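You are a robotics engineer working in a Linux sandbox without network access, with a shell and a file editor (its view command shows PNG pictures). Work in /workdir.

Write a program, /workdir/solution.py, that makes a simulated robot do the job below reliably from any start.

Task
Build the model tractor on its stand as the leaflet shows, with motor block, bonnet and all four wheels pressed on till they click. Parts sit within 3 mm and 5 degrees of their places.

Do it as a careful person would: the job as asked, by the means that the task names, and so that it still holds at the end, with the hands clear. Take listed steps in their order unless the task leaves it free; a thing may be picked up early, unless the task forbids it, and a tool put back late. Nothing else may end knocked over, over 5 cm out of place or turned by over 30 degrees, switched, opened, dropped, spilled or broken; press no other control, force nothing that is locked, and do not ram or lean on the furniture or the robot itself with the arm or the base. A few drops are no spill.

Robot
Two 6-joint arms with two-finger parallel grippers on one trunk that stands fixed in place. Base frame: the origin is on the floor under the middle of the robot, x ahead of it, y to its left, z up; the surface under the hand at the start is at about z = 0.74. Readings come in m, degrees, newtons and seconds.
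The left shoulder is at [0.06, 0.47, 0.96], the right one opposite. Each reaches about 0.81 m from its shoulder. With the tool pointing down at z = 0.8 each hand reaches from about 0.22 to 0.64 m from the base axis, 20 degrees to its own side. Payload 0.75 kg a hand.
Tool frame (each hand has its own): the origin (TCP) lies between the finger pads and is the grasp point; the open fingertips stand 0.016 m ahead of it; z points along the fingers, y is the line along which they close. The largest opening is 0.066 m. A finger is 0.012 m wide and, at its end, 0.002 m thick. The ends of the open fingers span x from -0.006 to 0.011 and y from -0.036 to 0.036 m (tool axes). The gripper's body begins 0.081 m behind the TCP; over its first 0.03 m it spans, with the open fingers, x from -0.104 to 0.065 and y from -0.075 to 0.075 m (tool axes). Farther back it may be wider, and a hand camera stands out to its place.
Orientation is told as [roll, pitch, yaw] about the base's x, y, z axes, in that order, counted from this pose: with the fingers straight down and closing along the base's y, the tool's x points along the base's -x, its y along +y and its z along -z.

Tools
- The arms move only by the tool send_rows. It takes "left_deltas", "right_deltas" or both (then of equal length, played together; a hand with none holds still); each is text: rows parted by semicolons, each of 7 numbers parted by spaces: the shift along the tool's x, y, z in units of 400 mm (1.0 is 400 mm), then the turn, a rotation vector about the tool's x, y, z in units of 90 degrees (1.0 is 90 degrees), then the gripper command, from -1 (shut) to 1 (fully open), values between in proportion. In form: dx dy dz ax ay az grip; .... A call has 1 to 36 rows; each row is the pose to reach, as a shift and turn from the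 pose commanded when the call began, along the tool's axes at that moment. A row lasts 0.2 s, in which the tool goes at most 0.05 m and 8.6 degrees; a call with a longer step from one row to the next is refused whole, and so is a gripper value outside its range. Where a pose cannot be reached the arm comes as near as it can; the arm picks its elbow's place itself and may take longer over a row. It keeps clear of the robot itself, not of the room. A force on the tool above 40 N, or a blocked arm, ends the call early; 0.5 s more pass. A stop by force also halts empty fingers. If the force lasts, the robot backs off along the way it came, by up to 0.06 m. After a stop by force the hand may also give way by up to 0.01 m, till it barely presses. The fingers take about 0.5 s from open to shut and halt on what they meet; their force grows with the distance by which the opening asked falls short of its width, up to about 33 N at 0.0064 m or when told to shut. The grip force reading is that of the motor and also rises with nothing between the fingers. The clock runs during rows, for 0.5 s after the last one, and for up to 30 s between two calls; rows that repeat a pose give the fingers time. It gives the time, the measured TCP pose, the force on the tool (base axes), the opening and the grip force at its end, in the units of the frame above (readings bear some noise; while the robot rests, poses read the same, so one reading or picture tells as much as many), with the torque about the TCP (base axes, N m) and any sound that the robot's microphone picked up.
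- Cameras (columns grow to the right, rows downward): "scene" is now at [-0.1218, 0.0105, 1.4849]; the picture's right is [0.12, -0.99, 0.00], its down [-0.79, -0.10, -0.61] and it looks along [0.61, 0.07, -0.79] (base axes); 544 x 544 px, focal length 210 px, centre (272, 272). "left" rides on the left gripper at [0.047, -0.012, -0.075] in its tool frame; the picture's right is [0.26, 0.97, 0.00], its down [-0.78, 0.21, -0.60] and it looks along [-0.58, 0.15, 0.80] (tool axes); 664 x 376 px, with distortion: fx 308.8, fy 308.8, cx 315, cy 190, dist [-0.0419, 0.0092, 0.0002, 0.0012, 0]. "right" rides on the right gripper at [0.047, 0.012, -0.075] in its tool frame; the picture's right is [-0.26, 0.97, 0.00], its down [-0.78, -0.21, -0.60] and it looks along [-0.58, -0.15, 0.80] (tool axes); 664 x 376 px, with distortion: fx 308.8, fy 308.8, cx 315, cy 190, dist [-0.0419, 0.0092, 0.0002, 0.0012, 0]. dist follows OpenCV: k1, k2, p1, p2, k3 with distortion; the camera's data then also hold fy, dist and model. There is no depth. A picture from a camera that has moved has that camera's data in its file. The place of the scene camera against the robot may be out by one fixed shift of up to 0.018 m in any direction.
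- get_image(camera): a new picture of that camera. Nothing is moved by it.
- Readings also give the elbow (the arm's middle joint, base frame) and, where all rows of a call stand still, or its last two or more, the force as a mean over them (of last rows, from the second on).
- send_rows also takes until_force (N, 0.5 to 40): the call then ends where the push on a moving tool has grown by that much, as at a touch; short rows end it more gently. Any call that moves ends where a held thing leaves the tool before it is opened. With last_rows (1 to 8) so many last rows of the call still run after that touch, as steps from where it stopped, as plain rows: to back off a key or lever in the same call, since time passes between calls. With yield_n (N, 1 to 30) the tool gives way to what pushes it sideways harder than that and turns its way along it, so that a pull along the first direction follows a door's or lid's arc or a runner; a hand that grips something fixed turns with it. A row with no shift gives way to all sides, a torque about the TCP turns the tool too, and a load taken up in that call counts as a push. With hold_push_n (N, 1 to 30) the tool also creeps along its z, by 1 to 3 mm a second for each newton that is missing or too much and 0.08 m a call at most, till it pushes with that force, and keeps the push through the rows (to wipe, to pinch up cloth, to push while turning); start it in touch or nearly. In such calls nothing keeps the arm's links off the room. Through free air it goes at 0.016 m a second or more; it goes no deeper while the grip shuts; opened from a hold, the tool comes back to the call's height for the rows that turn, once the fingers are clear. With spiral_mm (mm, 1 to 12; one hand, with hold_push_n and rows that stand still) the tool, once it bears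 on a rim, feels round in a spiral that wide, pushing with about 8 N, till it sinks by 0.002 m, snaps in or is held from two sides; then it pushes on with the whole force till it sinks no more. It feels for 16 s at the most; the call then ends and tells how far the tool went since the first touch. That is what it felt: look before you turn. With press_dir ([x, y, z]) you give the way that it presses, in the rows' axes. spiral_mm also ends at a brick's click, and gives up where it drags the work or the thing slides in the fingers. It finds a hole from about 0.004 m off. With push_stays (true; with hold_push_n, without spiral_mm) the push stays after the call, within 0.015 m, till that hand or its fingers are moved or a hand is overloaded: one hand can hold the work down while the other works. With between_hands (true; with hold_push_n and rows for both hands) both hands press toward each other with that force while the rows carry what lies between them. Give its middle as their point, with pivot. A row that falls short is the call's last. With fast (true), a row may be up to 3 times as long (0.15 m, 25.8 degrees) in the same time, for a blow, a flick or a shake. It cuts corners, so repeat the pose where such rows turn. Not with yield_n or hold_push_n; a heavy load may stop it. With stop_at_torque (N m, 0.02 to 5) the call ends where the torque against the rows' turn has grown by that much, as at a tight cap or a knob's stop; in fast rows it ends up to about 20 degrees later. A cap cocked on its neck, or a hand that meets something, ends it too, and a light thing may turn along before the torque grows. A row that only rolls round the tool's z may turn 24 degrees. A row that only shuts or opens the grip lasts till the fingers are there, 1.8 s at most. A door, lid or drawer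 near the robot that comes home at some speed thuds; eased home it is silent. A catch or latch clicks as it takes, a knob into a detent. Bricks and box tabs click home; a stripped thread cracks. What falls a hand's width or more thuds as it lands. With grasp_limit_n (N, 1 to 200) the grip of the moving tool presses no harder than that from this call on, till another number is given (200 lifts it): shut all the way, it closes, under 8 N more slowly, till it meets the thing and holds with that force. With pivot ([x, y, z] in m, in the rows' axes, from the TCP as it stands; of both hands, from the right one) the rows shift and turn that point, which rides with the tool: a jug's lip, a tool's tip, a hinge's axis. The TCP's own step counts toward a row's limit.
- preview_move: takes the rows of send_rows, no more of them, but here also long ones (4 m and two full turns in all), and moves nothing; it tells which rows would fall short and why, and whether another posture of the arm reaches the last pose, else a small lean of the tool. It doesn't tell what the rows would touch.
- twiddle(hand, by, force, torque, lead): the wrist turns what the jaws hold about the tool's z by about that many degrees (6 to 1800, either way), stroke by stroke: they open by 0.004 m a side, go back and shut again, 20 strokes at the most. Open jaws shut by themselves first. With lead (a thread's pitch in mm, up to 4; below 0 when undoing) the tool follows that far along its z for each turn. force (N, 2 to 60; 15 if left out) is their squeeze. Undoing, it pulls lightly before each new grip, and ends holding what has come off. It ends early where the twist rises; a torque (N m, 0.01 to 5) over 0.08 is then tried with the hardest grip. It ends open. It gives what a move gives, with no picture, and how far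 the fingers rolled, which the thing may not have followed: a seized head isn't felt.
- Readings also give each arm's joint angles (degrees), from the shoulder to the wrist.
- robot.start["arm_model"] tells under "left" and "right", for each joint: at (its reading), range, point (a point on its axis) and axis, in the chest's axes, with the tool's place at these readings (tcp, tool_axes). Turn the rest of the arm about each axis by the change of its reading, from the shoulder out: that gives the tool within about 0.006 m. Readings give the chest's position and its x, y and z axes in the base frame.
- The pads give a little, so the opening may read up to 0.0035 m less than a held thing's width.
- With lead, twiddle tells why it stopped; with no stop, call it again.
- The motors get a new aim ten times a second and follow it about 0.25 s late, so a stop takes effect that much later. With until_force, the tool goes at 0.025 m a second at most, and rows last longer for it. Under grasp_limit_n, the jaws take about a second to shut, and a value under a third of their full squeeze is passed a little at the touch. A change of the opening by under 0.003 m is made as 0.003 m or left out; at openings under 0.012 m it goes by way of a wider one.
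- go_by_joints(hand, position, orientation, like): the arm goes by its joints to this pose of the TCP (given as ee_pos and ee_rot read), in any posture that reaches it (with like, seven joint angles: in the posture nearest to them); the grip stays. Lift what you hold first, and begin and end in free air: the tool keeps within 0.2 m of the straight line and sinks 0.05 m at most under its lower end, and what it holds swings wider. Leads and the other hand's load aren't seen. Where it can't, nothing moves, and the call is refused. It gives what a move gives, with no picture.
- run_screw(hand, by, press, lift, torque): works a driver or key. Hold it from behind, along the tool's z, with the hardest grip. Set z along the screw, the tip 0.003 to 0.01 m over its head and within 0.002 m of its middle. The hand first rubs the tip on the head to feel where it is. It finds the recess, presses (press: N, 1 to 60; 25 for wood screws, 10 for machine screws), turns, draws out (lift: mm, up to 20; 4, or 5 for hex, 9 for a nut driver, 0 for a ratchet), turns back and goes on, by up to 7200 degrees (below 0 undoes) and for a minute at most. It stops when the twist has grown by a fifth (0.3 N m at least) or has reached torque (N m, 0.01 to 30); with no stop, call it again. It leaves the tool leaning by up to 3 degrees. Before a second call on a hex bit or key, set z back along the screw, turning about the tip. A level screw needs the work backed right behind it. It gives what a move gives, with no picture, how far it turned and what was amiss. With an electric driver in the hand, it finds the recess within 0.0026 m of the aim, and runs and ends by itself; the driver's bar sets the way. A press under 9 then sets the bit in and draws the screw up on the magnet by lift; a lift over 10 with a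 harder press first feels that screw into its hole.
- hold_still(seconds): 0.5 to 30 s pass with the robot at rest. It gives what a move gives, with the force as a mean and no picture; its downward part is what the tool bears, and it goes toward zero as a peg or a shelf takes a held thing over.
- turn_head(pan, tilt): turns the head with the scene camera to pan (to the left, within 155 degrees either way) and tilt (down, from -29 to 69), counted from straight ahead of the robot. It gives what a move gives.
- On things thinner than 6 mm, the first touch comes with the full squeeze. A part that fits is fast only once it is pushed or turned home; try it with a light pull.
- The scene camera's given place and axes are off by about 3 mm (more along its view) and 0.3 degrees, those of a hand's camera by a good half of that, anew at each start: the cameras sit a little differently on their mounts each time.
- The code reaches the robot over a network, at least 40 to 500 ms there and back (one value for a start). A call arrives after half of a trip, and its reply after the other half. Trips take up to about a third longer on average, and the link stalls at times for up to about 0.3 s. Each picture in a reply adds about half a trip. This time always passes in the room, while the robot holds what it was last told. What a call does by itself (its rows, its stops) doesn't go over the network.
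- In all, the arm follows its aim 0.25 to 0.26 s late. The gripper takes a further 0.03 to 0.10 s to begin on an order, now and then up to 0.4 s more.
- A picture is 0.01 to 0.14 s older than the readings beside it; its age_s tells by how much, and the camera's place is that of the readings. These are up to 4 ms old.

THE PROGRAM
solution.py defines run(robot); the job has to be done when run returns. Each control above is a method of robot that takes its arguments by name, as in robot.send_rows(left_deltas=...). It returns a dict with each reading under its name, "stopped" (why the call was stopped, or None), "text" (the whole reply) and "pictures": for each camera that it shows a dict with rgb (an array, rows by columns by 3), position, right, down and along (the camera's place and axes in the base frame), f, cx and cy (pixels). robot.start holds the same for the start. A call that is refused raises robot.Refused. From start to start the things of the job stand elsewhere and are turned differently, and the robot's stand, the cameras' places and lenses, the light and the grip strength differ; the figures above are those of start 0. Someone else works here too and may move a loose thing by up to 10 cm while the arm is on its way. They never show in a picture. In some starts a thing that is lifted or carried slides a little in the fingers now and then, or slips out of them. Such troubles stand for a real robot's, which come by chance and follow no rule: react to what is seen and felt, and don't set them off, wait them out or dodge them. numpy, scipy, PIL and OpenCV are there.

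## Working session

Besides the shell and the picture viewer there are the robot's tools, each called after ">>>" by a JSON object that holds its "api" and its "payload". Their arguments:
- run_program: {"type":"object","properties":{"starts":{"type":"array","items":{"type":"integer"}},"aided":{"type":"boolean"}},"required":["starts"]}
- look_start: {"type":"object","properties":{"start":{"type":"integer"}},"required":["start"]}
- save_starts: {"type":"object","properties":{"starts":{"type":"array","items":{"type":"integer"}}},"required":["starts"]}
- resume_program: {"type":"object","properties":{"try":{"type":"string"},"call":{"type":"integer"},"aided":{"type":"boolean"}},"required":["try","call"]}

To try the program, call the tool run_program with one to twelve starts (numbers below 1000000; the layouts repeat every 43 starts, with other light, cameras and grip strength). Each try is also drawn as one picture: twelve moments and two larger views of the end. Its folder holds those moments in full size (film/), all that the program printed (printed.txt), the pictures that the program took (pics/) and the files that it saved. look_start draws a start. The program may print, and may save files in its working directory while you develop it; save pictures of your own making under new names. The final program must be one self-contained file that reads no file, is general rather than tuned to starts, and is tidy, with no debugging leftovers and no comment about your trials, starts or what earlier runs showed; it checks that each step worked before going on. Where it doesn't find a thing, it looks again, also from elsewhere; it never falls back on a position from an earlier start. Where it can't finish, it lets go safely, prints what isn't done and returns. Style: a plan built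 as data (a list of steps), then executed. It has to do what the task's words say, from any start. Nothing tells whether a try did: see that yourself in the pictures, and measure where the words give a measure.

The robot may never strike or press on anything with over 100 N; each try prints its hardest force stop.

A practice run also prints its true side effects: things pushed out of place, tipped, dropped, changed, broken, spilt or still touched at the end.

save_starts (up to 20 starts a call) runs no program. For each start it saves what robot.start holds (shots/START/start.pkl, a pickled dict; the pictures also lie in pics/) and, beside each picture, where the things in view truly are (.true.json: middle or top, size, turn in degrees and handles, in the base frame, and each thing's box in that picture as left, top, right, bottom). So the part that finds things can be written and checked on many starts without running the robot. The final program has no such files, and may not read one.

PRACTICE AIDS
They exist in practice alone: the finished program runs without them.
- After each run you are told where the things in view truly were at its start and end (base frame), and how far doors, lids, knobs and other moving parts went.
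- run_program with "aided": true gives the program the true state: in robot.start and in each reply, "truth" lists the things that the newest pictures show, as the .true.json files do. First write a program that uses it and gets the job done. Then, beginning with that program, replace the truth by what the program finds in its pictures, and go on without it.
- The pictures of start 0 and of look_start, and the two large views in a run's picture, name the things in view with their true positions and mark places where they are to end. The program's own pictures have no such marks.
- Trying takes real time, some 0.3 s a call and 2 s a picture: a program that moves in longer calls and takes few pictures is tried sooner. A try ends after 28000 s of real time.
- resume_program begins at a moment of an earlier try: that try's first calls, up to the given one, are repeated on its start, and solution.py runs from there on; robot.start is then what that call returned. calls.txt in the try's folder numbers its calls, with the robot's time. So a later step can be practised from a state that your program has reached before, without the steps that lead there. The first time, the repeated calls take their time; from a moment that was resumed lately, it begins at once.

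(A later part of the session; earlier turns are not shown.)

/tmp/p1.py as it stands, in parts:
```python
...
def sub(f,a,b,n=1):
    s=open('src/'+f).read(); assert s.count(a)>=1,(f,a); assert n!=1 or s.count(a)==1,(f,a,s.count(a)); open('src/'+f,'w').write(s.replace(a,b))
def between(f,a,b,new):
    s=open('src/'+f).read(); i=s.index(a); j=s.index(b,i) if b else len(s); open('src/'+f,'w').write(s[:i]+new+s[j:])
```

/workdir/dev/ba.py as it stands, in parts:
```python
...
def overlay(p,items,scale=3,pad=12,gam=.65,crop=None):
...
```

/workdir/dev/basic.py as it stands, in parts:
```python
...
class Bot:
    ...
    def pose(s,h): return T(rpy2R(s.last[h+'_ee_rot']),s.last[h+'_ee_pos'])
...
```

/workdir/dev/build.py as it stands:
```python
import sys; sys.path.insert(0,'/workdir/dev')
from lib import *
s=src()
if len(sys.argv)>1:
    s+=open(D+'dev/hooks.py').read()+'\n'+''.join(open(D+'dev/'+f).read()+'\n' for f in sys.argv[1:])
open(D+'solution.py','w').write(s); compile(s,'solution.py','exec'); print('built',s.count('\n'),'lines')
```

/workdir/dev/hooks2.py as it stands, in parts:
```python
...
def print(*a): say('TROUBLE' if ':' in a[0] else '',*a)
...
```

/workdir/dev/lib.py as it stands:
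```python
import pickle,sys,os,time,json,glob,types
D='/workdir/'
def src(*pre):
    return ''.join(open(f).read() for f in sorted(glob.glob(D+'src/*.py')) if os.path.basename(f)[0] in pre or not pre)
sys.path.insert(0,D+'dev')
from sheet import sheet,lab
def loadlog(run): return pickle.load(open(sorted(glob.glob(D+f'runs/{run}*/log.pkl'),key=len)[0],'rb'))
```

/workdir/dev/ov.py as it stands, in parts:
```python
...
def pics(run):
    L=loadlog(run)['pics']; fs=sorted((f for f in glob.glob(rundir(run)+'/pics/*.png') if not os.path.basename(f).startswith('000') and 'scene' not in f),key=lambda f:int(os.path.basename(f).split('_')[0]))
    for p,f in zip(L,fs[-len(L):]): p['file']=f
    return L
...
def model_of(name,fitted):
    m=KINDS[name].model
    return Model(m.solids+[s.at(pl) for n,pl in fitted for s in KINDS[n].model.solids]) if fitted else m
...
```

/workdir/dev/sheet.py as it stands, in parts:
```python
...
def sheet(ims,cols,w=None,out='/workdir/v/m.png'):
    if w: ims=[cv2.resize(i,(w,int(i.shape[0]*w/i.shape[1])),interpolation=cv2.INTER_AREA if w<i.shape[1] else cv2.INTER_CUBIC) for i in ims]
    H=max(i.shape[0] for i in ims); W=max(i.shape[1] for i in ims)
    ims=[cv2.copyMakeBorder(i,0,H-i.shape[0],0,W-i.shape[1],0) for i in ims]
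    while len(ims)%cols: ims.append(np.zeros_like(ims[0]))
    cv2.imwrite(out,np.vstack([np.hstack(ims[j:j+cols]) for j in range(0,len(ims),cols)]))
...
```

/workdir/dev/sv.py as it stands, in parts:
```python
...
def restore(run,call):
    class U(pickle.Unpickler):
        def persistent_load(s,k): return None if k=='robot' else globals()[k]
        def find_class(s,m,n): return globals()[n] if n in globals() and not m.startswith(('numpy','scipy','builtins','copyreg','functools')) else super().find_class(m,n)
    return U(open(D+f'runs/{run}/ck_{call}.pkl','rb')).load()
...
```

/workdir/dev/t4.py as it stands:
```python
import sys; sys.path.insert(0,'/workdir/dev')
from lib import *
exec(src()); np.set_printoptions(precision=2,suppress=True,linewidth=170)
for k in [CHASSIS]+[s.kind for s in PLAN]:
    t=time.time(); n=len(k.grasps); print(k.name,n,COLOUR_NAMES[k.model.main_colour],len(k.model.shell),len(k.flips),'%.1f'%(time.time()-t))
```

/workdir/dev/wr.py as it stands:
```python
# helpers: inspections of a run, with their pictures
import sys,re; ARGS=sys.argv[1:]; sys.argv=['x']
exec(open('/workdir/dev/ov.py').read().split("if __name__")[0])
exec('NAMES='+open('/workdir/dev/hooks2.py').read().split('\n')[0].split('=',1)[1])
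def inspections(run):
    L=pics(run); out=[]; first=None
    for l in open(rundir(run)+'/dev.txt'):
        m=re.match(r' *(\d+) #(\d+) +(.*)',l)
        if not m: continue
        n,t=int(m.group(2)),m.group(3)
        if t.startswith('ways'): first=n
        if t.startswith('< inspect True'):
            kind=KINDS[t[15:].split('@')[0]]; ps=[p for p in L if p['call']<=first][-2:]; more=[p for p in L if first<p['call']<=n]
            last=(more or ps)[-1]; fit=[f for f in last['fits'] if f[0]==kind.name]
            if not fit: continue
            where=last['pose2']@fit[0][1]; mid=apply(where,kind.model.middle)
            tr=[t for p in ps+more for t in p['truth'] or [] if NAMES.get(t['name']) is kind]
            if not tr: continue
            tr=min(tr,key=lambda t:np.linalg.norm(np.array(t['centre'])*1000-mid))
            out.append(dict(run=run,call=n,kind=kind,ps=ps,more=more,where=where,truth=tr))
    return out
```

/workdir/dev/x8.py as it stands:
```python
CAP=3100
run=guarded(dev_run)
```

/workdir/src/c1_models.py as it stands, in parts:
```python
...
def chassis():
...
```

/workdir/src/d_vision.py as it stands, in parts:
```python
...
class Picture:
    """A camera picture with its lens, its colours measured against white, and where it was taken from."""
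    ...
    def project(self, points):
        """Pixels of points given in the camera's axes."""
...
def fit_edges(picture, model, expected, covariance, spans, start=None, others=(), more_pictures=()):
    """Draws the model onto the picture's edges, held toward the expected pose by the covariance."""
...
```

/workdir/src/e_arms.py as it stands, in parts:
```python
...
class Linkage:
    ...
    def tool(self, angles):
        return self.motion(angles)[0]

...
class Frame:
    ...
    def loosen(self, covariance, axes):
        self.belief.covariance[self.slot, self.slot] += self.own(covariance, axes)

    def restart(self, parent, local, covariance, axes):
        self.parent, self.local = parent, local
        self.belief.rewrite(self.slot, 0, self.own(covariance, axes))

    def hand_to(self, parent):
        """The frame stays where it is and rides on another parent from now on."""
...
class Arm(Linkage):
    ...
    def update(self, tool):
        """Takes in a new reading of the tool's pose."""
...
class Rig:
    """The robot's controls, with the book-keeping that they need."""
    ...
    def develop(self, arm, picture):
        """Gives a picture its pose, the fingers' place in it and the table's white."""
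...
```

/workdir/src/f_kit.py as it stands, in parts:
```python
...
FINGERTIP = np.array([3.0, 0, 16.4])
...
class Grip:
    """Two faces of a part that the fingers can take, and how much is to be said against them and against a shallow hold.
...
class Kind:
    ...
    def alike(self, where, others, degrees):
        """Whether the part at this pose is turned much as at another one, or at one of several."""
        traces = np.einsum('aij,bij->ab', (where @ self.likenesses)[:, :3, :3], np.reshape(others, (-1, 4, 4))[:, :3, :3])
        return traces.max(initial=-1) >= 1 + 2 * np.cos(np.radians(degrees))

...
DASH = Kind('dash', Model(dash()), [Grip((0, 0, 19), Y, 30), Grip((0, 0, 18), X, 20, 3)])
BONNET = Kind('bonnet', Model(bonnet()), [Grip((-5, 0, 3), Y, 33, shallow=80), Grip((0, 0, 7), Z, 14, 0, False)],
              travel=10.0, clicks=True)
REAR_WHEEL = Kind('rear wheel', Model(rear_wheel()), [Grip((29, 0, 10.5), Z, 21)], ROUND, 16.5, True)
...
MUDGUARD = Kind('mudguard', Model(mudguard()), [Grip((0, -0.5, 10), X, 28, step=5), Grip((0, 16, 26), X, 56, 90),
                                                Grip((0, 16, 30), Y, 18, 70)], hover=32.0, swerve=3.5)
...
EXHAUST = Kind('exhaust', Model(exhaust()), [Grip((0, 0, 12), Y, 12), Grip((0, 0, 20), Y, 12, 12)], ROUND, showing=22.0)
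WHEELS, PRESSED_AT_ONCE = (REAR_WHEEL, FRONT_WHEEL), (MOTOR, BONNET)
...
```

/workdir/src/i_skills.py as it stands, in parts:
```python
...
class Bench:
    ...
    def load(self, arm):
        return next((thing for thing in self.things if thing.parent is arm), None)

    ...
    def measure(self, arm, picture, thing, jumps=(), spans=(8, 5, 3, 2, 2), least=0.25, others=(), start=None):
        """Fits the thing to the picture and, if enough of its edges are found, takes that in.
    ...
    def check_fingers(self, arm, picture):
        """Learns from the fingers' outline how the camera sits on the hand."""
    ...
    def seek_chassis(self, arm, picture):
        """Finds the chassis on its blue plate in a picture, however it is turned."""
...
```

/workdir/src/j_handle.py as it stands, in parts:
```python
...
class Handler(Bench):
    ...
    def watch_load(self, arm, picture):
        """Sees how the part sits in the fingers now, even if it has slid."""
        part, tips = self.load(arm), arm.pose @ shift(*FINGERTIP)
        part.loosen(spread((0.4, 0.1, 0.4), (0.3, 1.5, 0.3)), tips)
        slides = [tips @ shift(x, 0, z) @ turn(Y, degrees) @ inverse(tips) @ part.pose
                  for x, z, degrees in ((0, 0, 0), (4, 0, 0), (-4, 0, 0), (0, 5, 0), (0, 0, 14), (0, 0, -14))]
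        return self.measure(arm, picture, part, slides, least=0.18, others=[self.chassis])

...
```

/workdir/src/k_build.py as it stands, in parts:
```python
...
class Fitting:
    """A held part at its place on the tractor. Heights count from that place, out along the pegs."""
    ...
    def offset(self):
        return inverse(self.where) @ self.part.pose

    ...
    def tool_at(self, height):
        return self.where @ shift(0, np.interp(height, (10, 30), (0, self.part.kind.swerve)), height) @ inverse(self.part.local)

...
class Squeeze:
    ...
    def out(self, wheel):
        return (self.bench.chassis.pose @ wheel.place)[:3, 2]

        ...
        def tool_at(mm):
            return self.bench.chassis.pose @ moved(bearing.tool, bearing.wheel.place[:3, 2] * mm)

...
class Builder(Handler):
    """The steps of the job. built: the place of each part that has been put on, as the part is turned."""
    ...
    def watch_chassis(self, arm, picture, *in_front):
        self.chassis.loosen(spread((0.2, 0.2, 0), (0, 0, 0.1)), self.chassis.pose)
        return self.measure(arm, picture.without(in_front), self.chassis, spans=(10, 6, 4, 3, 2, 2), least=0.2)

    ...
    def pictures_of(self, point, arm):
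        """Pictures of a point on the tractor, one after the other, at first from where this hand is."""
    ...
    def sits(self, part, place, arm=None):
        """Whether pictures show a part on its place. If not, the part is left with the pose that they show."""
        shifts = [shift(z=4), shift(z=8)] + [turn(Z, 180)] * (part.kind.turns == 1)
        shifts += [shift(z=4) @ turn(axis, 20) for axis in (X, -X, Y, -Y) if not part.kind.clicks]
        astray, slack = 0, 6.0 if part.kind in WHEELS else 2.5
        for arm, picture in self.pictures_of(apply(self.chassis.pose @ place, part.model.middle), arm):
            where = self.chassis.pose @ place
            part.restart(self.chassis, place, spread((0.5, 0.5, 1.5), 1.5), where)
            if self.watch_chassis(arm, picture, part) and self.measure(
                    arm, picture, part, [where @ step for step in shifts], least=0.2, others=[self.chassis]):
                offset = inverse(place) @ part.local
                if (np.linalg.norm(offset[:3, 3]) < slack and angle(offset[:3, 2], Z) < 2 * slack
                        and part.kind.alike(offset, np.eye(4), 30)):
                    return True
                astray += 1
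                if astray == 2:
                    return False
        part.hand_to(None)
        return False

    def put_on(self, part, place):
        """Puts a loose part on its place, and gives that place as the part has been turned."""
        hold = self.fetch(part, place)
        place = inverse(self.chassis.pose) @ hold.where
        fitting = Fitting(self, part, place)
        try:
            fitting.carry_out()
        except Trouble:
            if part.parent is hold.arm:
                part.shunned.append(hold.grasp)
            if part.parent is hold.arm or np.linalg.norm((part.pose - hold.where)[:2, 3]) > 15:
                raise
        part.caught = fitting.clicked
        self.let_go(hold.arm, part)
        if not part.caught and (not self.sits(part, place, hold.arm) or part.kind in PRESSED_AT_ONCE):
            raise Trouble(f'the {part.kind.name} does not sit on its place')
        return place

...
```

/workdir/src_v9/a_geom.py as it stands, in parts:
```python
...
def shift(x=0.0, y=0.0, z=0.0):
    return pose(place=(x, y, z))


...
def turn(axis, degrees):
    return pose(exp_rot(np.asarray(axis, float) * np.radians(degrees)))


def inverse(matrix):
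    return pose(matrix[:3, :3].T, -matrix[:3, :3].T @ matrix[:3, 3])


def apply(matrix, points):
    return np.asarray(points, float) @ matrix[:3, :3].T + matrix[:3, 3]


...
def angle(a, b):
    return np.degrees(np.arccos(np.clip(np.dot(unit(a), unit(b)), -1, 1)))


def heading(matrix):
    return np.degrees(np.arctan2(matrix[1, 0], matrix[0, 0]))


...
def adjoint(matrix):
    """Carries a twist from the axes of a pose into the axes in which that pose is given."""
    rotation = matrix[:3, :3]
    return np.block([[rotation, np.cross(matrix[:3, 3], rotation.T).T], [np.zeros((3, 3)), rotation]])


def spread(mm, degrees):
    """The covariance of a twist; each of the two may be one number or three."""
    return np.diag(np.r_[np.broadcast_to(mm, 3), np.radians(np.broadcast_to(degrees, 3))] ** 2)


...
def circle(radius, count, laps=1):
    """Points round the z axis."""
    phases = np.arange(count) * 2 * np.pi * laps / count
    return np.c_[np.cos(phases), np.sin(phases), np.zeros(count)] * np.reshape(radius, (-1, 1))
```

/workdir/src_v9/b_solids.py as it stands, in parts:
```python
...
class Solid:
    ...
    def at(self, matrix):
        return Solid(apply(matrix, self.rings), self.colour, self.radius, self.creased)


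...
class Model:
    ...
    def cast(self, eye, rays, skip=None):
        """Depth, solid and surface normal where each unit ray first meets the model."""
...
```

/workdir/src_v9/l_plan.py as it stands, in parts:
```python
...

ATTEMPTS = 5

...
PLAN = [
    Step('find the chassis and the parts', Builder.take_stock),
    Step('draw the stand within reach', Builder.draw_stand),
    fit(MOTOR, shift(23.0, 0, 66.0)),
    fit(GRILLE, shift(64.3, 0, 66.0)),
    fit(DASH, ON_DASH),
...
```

```bash
cd /workdir && export OMP_NUM_THREADS=1 OPENBLAS_NUM_THREADS=1 && cat /tmp/t4.py; cat > /tmp/t10.py <<'E'
exec(open('/workdir/dev/sv.py').read())
def crops(run,calls,name,k=3,half=190):
    L={p['call']:p for p in pics(run)}; ims=[]
    for c in calls:
        p=L[c]; q=mk(p); tr=[t for t in p.get('tried',[]) if t[0]==name]
        if not tr: continue
        kind=KINDS[name]; inc=tr[-1][2]; u,v=q.project(apply(inc,kind.model.middle)).astype(int)
        im=overlay(q,[(kind.model,inc,(255,0,255))],k); im=cv2.copyMakeBorder(im,400,400,400,400,0)
        ims.append(lab(im[v*k+400-half:v*k+400+half,u*k+400-half:u*k+400+half][::-1,::-1].copy(),str(c)))
    return ims
if __name__=='__main__':
    sheet(crops(ARGS[0],eval(ARGS[1]),ARGS[2]),4,380)
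E
python3 /tmp/t10.py 019_start112 '[787,790,799,801,816,819,822,828]' exhaust
```

```text
import sys
exec(open('/workdir/dev/wr.py').read())
def crops(run,calls,name,half=60,k=4,pt=None):
    L={p['call']:p for p in pics(run)}; out=[]
    for c in calls:
        if c not in L: continue
        p=L[c]; P=mk(p); tr=[t for t in p.get('tried',[]) if t[0]==name]
        ts=[np.array(t['centre'])*1000 for t in p['truth'] or [] if NAMES.get(t['name']) is KINDS[name]]
        centre=P.project(apply(tr[0][2],KINDS[name].model.middle)) if tr else P.pixels_of(ts[0] if pt is None else np.array(pt))
        items=[(model_of(n,f),after,((0,255,0) if n=='chassis' else (255,0,255)) if r else (0,0,255)) for n,before,after,r,f in p.get('tried',[])]
        for it in ([],items) if items else ([],):
            im=overlay(P,it,k); im=cv2.getRectSubPix(im,(2*half*k,2*half*k),tuple((centre*k).tolist()))
            out.append(lab(im[::-1,::-1].copy(),f'{run[9:]} {c} {p["cam"]}'))
    return out
if __name__=='__main__':
    ims=crops('019_start112',[790,799,816,819,822,825,828],'exhaust')+crops('019_start94',[785,787,841,843],'exhaust',pt=(674,-119,746))
    sheet(ims,6,260)
```

View /workdir/v/m.png

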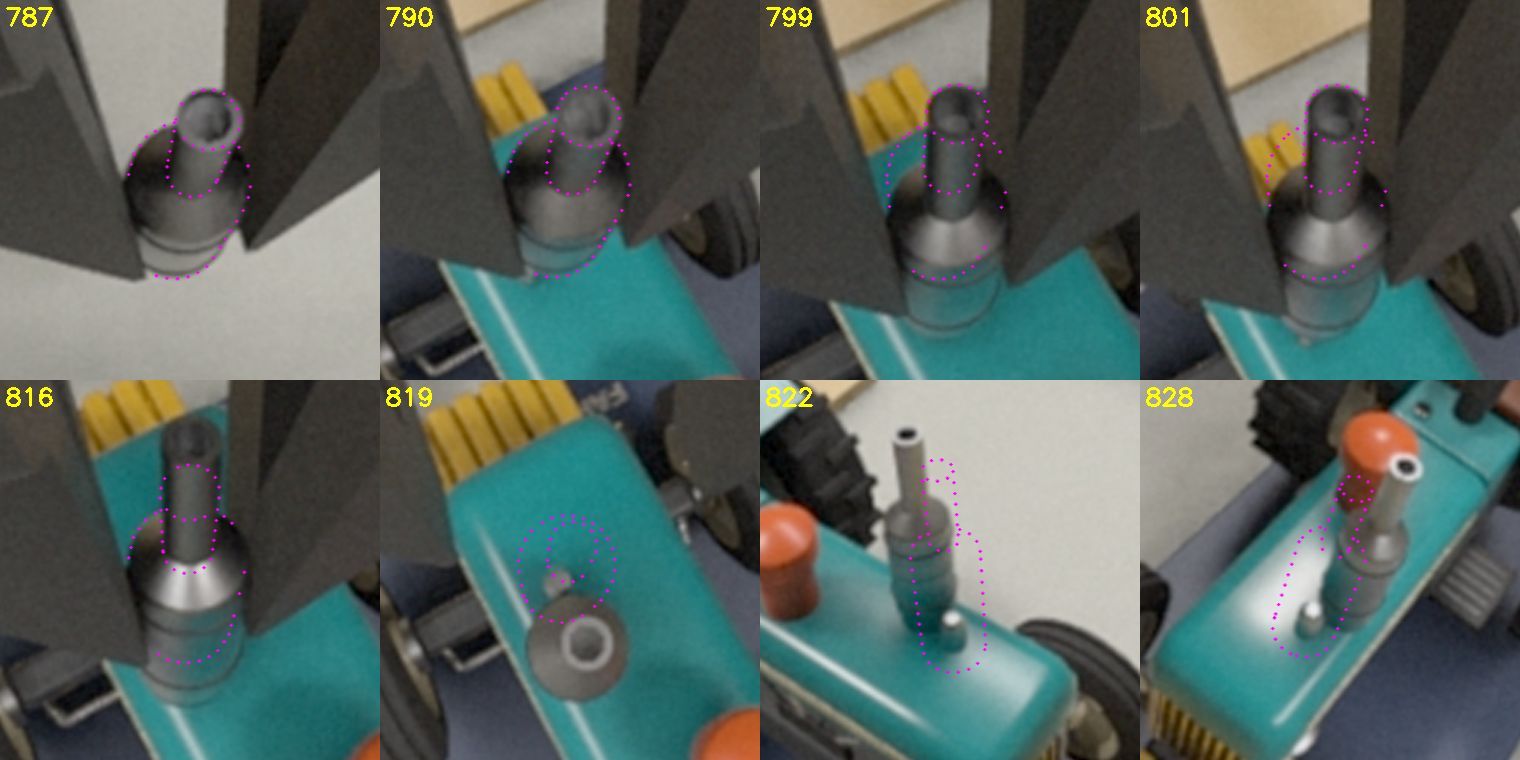

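```bash
cd /workdir && export OMP_NUM_THREADS=1 OPENBLAS_NUM_THREADS=1 && cat > /tmp/t11.py <<'E'
exec(open('/workdir/dev/sv.py').read())
L={p['call']:p for p in pics('019_start112')}; kind=EXHAUST
def tried(p,n): return [t for t in p['tried'] if t[0]==n]
p=L[790]; local=p['mount']@tried(p,'exhaust')[-1][2]
for c in (790,799,801,816):
    p=L[c]; q=mk(p); ch=tried(p,'chassis')[-1]; others=[(model_of('chassis',ch[4]),ch[2])]; out=[]
    for deg in (0,14,-14,28,-28,42,-42):
      for back in (0,7):
        piv=shift(*FINGERTIP-Z*back); inc=inverse(p['mount'])@piv@turn(Y,deg)@inverse(piv)@local
        m=adjoint(shift(*kind.model.middle)); f=fit_edges(q,kind.model,inc,m@spread(4,8)@m.T,(8,5,3,2,2),None,others)
        out.append('%d/%d:%.2f(%d)r%.0f'%(deg,back,f.support,f.edges,angle((p['mount']@f.in_camera)[:3,2],local[:3,2])))
    print(c,*out)
for c in (819,822,825,828):
    p=L[c]; q=mk(p); ch=tried(p,'chassis')[-1]; others=[(model_of('chassis',ch[4]),ch[2])]; out=[]; at=tried(p,'exhaust')[-1][1]
    for step in (0*X,*circle(6,6),*circle(12,12)):
        m=adjoint(shift(*kind.model.middle)); f=fit_edges(q,kind.model,at@shift(*step),m@spread(4,8)@m.T,(8,5,3,2,2),None,others)
        o=inverse(at)@f.in_camera; out.append((round(f.support,2),f.edges,(q.pose[:3,:3]@(apply(f.in_camera,kind.model.middle)-apply(at,kind.model.middle))).round().tolist(),round(angle(o[:3,2],Z))))
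    print(c,sorted(out)[::-1][:4])
E
python3 /tmp/t11.py
```

```text
790 0/0:0.29(72)r1 0/7:0.29(72)r1 14/0:0.10(84)r19 14/7:0.12(89)r20 -14/0:0.12(64)r18 -14/7:0.20(58)r13 28/0:0.05(92)r32 28/7:0.10(100)r30 -28/0:0.05(80)r30 -28/7:0.08(68)r24 42/0:0.04(102)r43 42/7:0.06(106)r40 -42/0:0.03(82)r39 -42/7:0.09(76)r32
799 0/0:0.16(65)r2 0/7:0.16(65)r2 14/0:0.18(90)r20 14/7:0.22(86)r10 -14/0:0.10(60)r19 -14/7:0.22(57)r13 28/0:0.07(90)r28 28/7:0.16(113)r32 -28/0:0.08(77)r28 -28/7:0.10(76)r27 42/0:0.04(88)r40 42/7:0.12(98)r39 -42/0:0.03(92)r43 -42/7:0.06(82)r38
801 0/0:0.22(69)r3 0/7:0.22(69)r3 14/0:0.22(92)r20 14/7:0.30(85)r9 -14/0:0.16(67)r20 -14/7:0.21(63)r13 28/0:0.05(80)r25 28/7:0.22(96)r23 -28/0:0.10(78)r28 -28/7:0.12(77)r27 42/0:0.05(91)r42 42/7:0.07(102)r45 -42/0:0.04(87)r41 -42/7:0.11(88)r45
816 0/0:0.22(59)r4 0/7:0.22(59)r4 14/0:0.26(84)r14 14/7:0.25(84)r14 -14/0:0.13(64)r20 -14/7:0.13(67)r17 28/0:0.10(87)r29 28/7:0.15(98)r25 -28/0:0.10(76)r30 -28/7:0.12(61)r20 42/0:0.07(88)r40 42/7:0.09(116)r46 -42/0:0.07(80)r38 -42/7:0.07(81)r39
819 [(np.float64(0.45), 51, [4.0, 10.0, 2.0], 1), (np.float64(0.13), 50, [12.0, -3.0, 0.0], 7), (np.float64(0.1), 51, [12.0, 3.0, -0.0], 1), (np.float64(0.1), 50, [6.0, 9.0, 0.0], 2)]
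822 [(np.float64(0.54), 54, [5.0, 10.0, -1.0], 2), (np.float64(0.51), 58, [4.0, 10.0, -0.0], 2), (np.float64(0.43), 61, [3.0, 9.0, 1.0], 5), (np.float64(0.34), 61, [1.0, 7.0, 0.0], 2)]
825 [(np.float64(0.32), 66, [3.0, 10.0, 1.0], 2), (np.float64(0.24), 57, [10.0, 5.0, -2.0], 4), (np.float64(0.23), 68, [6.0, 8.0, -0.0], 4), (np.float64(0.22), 65, [7.0, 7.0, 1.0], 3)]
828 [(np.float64(0.26), 59, [3.0, 10.0, -1.0], 1), (np.float64(0.18), 60, [5.0, 4.0, 0.0], 1), (np.float64(0.12), 64, [-9.0, 9.0, 1.0], 4), (np.float64(0.12), 62, [0.0, 2.0, 2.0], 14)]
```

```bash
cd /workdir && python3 - <<'E'
exec(open('/tmp/p1.py').read())
sub('j_handle.py','''        part, tips = self.load(arm), arm.pose @ shift(*FINGERTIP)
        part.loosen(spread((0.4, 0.1, 0.4), (0.3, 1.5, 0.3)), tips)
        slides = [tips @ shift(x, 0, z) @ turn(Y, degrees) @ inverse(tips) @ part.pose
                  for x, z, degrees in ((0, 0, 0), (4, 0, 0), (-4, 0, 0), (0, 5, 0), (0, 0, 14), (0, 0, -14))]
''','''        part, pads = self.load(arm), arm.pose @ shift(*FINGERTIP - 5 * Z)
        part.loosen(spread((0.4, 0.1, 0.4), (0.3, 1.5, 0.3)), pads)
        steps = [shift(), shift(4), shift(-4), shift(z=5), *(turn(Y, degrees) for degrees in (14, -14, 28, -28))]
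        slides = [pads @ step @ inverse(pads) @ part.pose for step in steps]
''')
sub('k_build.py','''        astray, slack = 0, 6.0 if part.kind in WHEELS else 2.5
''','''        beside = [shift(*step) for step in (*circle(6, 6), *circle(12, 12))]
        astray, slack = 0, 6.0 if part.kind in WHEELS else 2.5
''')
sub('k_build.py','''            if self.watch_chassis(arm, picture, part) and self.measure(
                    arm, picture, part, [where @ step for step in shifts], least=0.2, others=[self.chassis]):
''','''            if self.watch_chassis(arm, picture, part) and any(
                    self.measure(arm, picture, part, where @ np.array(steps), least=least, others=[self.chassis])
                    for steps, least in ((shifts, 0.2), (beside, 0.3))):
''')
E
grep -E "TROUBLE|FAILED" runs/019_start{98,108}/dev.txt | grep bonnet | cut -c6-150; dev/lg.sh 019_start108 150 260 " saw |grip|CHECKP|creep|f\.|ways" 200 | grep -E "bonnet|NOHOLD|stop" | head -30;  dev/lg.sh 019_start98 150 330 " saw |grip|CHECKP|creep|f\.|ways" 200 | grep -E "bonnet|NOHOLD|stop" | head -40
```

```text
019_start98/dev.txt: 482 #220 TROUBLE fit the bonnet: the bonnet slipped out of the fingers
019_start98/dev.txt: 553 #251 TROUBLE fit the bonnet: the bonnet slipped out of the fingers
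019_start98/dev.txt: 603 #271 TROUBLE fit the bonnet: the bonnet slipped out of the fingers
019_start98/dev.txt: 654 #291 TROUBLE fit the bonnet: the bonnet slipped out of the fingers
019_start98/dev.txt: 714 #313 TROUBLE fit the bonnet: the bonnet slipped out of the fingers
019_start98/dev.txt: 720 #317 FAILED fit the bonnet
019_start108/dev.txt: 574 #243 TROUBLE fit the bonnet: the bonnet slipped out of the fingers
019_start108/dev.txt: 628 #263 TROUBLE fit the bonnet: the bonnet slipped out of the fingers
019_start108/dev.txt: 686 #284 TROUBLE fit the bonnet: the fingers did not close on the bonnet as they should
019_start108/dev.txt: 738 #303 TROUBLE fit the bonnet: the bonnet slipped out of the fingers
019_start108/dev.txt: 776 #316 TROUBLE fit the bonnet: there is no way to take the bonnet
019_start108/dev.txt: 783 #318 FAILED fit the bonnet
#227 ===== 5 fit the bonnet
#236 < inspect True bonnet@[606 -264 757] tilt13 yaw-67 TRUE[3 2 1] tilt13 yaw-66
#242 < pick bonnet@[607 -263 757] tilt5 yaw-68
#243 >> stopped in row 4 (right hand): the held thing left the tool; the commanded pose is now the measured one
#243 TROUBLE fit the bonnet: the bonnet slipped out of the fingers
#256 < inspect True bonnet@[620 -258 755] tilt9 yaw-73 TRUE[3 2 1] tilt10 yaw-72
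#201 ===== 5 fit the bonnet
#210 < inspect True bonnet@[605 -243 759] tilt11 yaw-133 TRUE[-2 1 0] tilt11 yaw-135
#217 < pick bonnet@[605 -244 758] tilt11 yaw-133
#219 < stop Hold(61 right w33 tcp[310 -399 764] z[-0.25 -0.01 -0.97] x[-1 -0 0.3] inpart z[-0.3 -0 -1] y[-0 1 -0] p[0 0 24])
#220 >> stopped in row 26 (right hand): the held thing left the tool; the commanded pose is now the measured one
#220 TROUBLE fit the bonnet: the bonnet slipped out of the fingers
#228 < inspect False bonnet@[324 -398 760] tilt1 yaw-0 TRUE[13 -104 -9] tilt0 yaw-41
#236 < sightings bonnet [343 -503 749] 7983/0.42
#244 < inspect True bonnet@[339 -503 751] tilt1 yaw-40 TRUE[-2 1 0] tilt0 yaw-41
#250 < pick bonnet@[340 -503 751] tilt1 yaw-39
#251 >> stopped in row 5 (right hand): the held thing left the tool; the commanded pose is now the measured one
#251 TROUBLE fit the bonnet: the bonnet slipped out of the fingers
#264 < inspect True bonnet@[349 -495 751] tilt1 yaw-39 TRUE[-3 1 -0] tilt0 yaw-40
#270 < pick bonnet@[349 -495 752] tilt1 yaw-39
#271 >> stopped in row 4 (right hand): the held thing left the tool; the commanded pose is now the measured one
#271 TROUBLE fit the bonnet: the bonnet slipped out of the fingers
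#284 < inspect True bonnet@[347 -497 751] tilt3 yaw-43 TRUE[-4 1 -0] tilt0 yaw-44
#290 < pick bonnet@[348 -497 752] tilt2 yaw-43
#291 >> stopped in row 4 (right hand): the force on the tool passed its limit at 40 N (the readings are from after the stop); the commanded pose is now the measured one
#291 TROUBLE fit the bonnet: the bonnet slipped out of the fingers
#304 < inspect True bonnet@[353 -492 751] tilt1 yaw-41 TRUE[-4 2 -0] tilt0 yaw-42
#310 < pick bonnet@[353 -492 751] tilt1 yaw-41
#312 FITTING bonnet right z [0.01 -0 -1] x [-1 0.1 -0]
#313 >> heard: thud | stopped in row 20 (right hand): the held thing left the tool; the commanded pose is now the measured one
#313 TROUBLE fit the bonnet: the bonnet slipped out of the fingers
#317 FAILED fit the bonnet
```

```bash
cd /workdir && export OMP_NUM_THREADS=1 OPENBLAS_NUM_THREADS=1 && python3 - <<'E'
exec(open('/tmp/p1.py').read())
sub('f_kit.py',"""[Grip((-5, 0, 3), Y, 33, shallow=80), Grip((0, 0, 7), Z, 14, 0, False)],
              travel=10.0, clicks=True)""","""[Grip((-5, 0, 3), Y, 33, shallow=80), Grip((0, 0, 7), Z, 14, 0, False),
                                          *(Grip((x, 0, 3), Y, 33, 20, False, 30, 80) for x in (-22, 14))], travel=10.0, clicks=True)""")
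sub('l_plan.py','ATTEMPTS = 5','ATTEMPTS = 7')
E
cat > /tmp/t12.py <<'E'
exec(open('/workdir/dev/sv.py').read())
import json,time
run='019_start112'; cks=sorted(int(f.split('ck_')[1][:-4]) for f in glob.glob(D+f'runs/{run}/ck_*')); ck=max(c for c in cks if c<780)
b=restore(run,ck); L={p['call']:p for p in pics(run)}
part=[p for p in b.parts if p.kind is EXHAUST][0]; place=PLAN[19].details[1]
def po(point,arm):
    for c in (819,822,825,828):
        p=L[c]; arm=b.rig.left if p['cam']=='left' else b.rig.right; arm.update(arm.nominal.tool(p['read'])); arm.gap=p['gap']; q=mk(p); q.pose=arm.camera.pose; print(c); yield arm,q
b.pictures_of=po; t=time.time()
print(b.sits(part,place),(inverse(b.chassis.pose@place)@part.pose)[:3,3],part.parent is b.chassis,time.time()-t)
arm=b.rig.right; p=L[790]; tr=[t for t in p['tried'] if t[0]=='exhaust'][-1]
part.restart(arm,p['mount']@tr[2],spread(.5,1),part.pose)
for c in (799,801,816):
    p=L[c]; arm.update(arm.nominal.tool(p['read'])); arm.gap=p['gap']; q=mk(p); q.pose=arm.camera.pose
    print(c,b.watch_load(arm,q),(inverse(b.chassis.pose@place)@part.pose)[:3,3],angle(part.pose[:3,2],Z))
f=Fitting(b,part,place); print(f.tool_at(30)[:3,3],np.arange(MUDGUARD.hover-7,3,-7),np.arange(EXHAUST.hover-7,3,-7),len(BONNET.grasps),len(EXHAUST.grasps))
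print(sorted({(g.cost,round(apply(g.tool,FINGERTIP)[2])) for g in BONNET.grasps if g.builds}),sorted({(g.cost,round(apply(g.tool,FINGERTIP)[2])) for g in EXHAUST.grasps}))
st=pickle.load(open(D+'shots/93/start.pkl','rb'))
class R: start=st
r=Rig(R); print(r.left.cast,r.right.cast)
b=Builder(R,[s.details[0] for s in PLAN if s.action is Builder.fit]); arm=b.rig.left
for p in pics('019_start93')[:5]:
    q=Picture(dict(p['pic'],rgb=cv2.imread(p['file'])[...,::-1].copy())); arm.update(q.read_pose@inverse(arm.mount)); b.rig.develop(arm,q); b.check_fingers(arm,q); print(b.seek_chassis(arm,q),b.chassis.pose[:3,3],heading(b.chassis.pose),arm.cast.round(3).tolist())
E
python3 /tmp/t12.py
```

```text
819
822
False [-6.1 -0.2  1.7] True 1.9748995304107666
799 True [ 7.3 -3.8  2.5] 3.0397846866040865
801 True [ 7.6 -3.8 30.9] 2.8241997191006893
816 True [-2.7  0.1 -3.4] 3.8409511144537682
[388.3 -62.4 915. ] [25. 18. 11.  4.] [18. 11.  4.] 343 264
[(0.0, -2), (0.0, -1), (0.0, 0), (0.0, 1), (0.0, 2), (0.0, 3), (0.0, 4), (0.0, 6), (0.0, 7), (0.0, 8), (5.0, 3), (80.0, -1), (80.0, 0), (80.0, 2), (80.0, 3), (80.0, 4), (80.0, 5), (80.0, 6), (80.0, 7), (80.0, 8)] [(0.0, 7), (0.0, 8), (0.0, 9), (0.0, 10), (0.0, 11), (0.0, 12), (0.0, 13), (0.0, 14), (0.0, 16), (0.0, 17), (5.0, 12), (12, 15), (12, 16), (12, 17), (12, 18), (12, 19), (12, 20), (12, 21), (12, 22), (12, 24), (12, 25), (15.0, 7), (15.0, 8), (15.0, 10), (15.0, 14), (15.0, 15), (15.0, 16), (15.0, 17), (17, 20), (27.0, 15), (27.0, 16), (27.0, 18), (27.0, 22), (27.0, 23), (27.0, 24), (27.0, 25)]
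[0.6 1.  1.3] [1. 1. 1.]
True [459.3 -19.  740. ] 178.9268481802254 [0.5699999928474426, 1.0, 1.2869999408721924]
True [459.8 -19.6 740. ] 178.8124314436689 [0.5709999799728394, 1.0, 1.2860000133514404]
True [461.1 -18.6 740. ] 179.17381861410567 [0.5709999799728394, 1.0, 1.2860000133514404]
True [460.7 -19.  740. ] 179.25374726061617 [0.5709999799728394, 1.0, 1.2869999408721924]
True [462.  -19.2 740. ] 179.47175135997722 [0.5690000057220459, 1.0, 1.2920000553131104]
```

```bash
cd /workdir && export OMP_NUM_THREADS=1 OPENBLAS_NUM_THREADS=1 && python3 - <<'E'
exec(open('/tmp/p1.py').read())
between('k_build.py','        shifts = [shift(z=4), shift(z=8)]','    def put_on(self','''        def on_place(offset):
            slack = 6.0 if part.kind in WHEELS else 2.5
            return (np.linalg.norm(offset[:3, 3]) < slack and angle(offset[:3, 2], Z) < 2 * slack
                    and part.kind.alike(offset, np.eye(4), 30))

        askew = [shift(z=4), shift(z=8)] + [turn(Z, 180)] * (part.kind.turns == 1)
        askew += [shift(z=4) @ turn(axis, 20) for axis in (X, -X, Y, -Y) if not part.kind.clicks]
        beside = [shift(*step) for step in (*circle(6, 6), *circle(12, 12))]
        astray = 0
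        for arm, picture in self.pictures_of(apply(self.chassis.pose @ place, part.model.middle), arm):
            part.restart(self.chassis, place, spread((0.5, 0.5, 1.5), 1.5), self.chassis.pose @ place)
            if not self.watch_chassis(arm, picture, part):
                continue
            seen = False
            for steps, least in ((askew, 0.2), (beside, 0.3)):
                seen |= self.measure(arm, picture, part, self.chassis.pose @ place @ steps, least=least, others=[self.chassis])
                if seen and on_place(inverse(place) @ part.local):
                    return True
            astray += seen
            if astray == 2:
                return False
        part.hand_to(None)
        return False

''')
E
python3 /tmp/t12.py | head -4; python3 dev/build.py; python3 dev/lint.py | tail; cp -r src src_v10; python3 dev/build.py hooks2.py x8.py
```

```text
819
822
False [-8.6  2.8  2.8] True 4.2596845626831055
799 True [ 7.3 -3.8  2.5] 3.0423086358597
built 2796 lines
unused local distinct in right_way_round
unused local tools in rough
unused local view in measure
unused local others in close_search
unused local arm in locate
unused local things in genexpr
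unused local lying in stops_for
unused local sags in press
unused local newtons in press
long lines [408, 1200, 1263, 1265, 1418, 1585, 1590, 1593, 1611, 2044, 2193, 2426]
built 2988 lines
```

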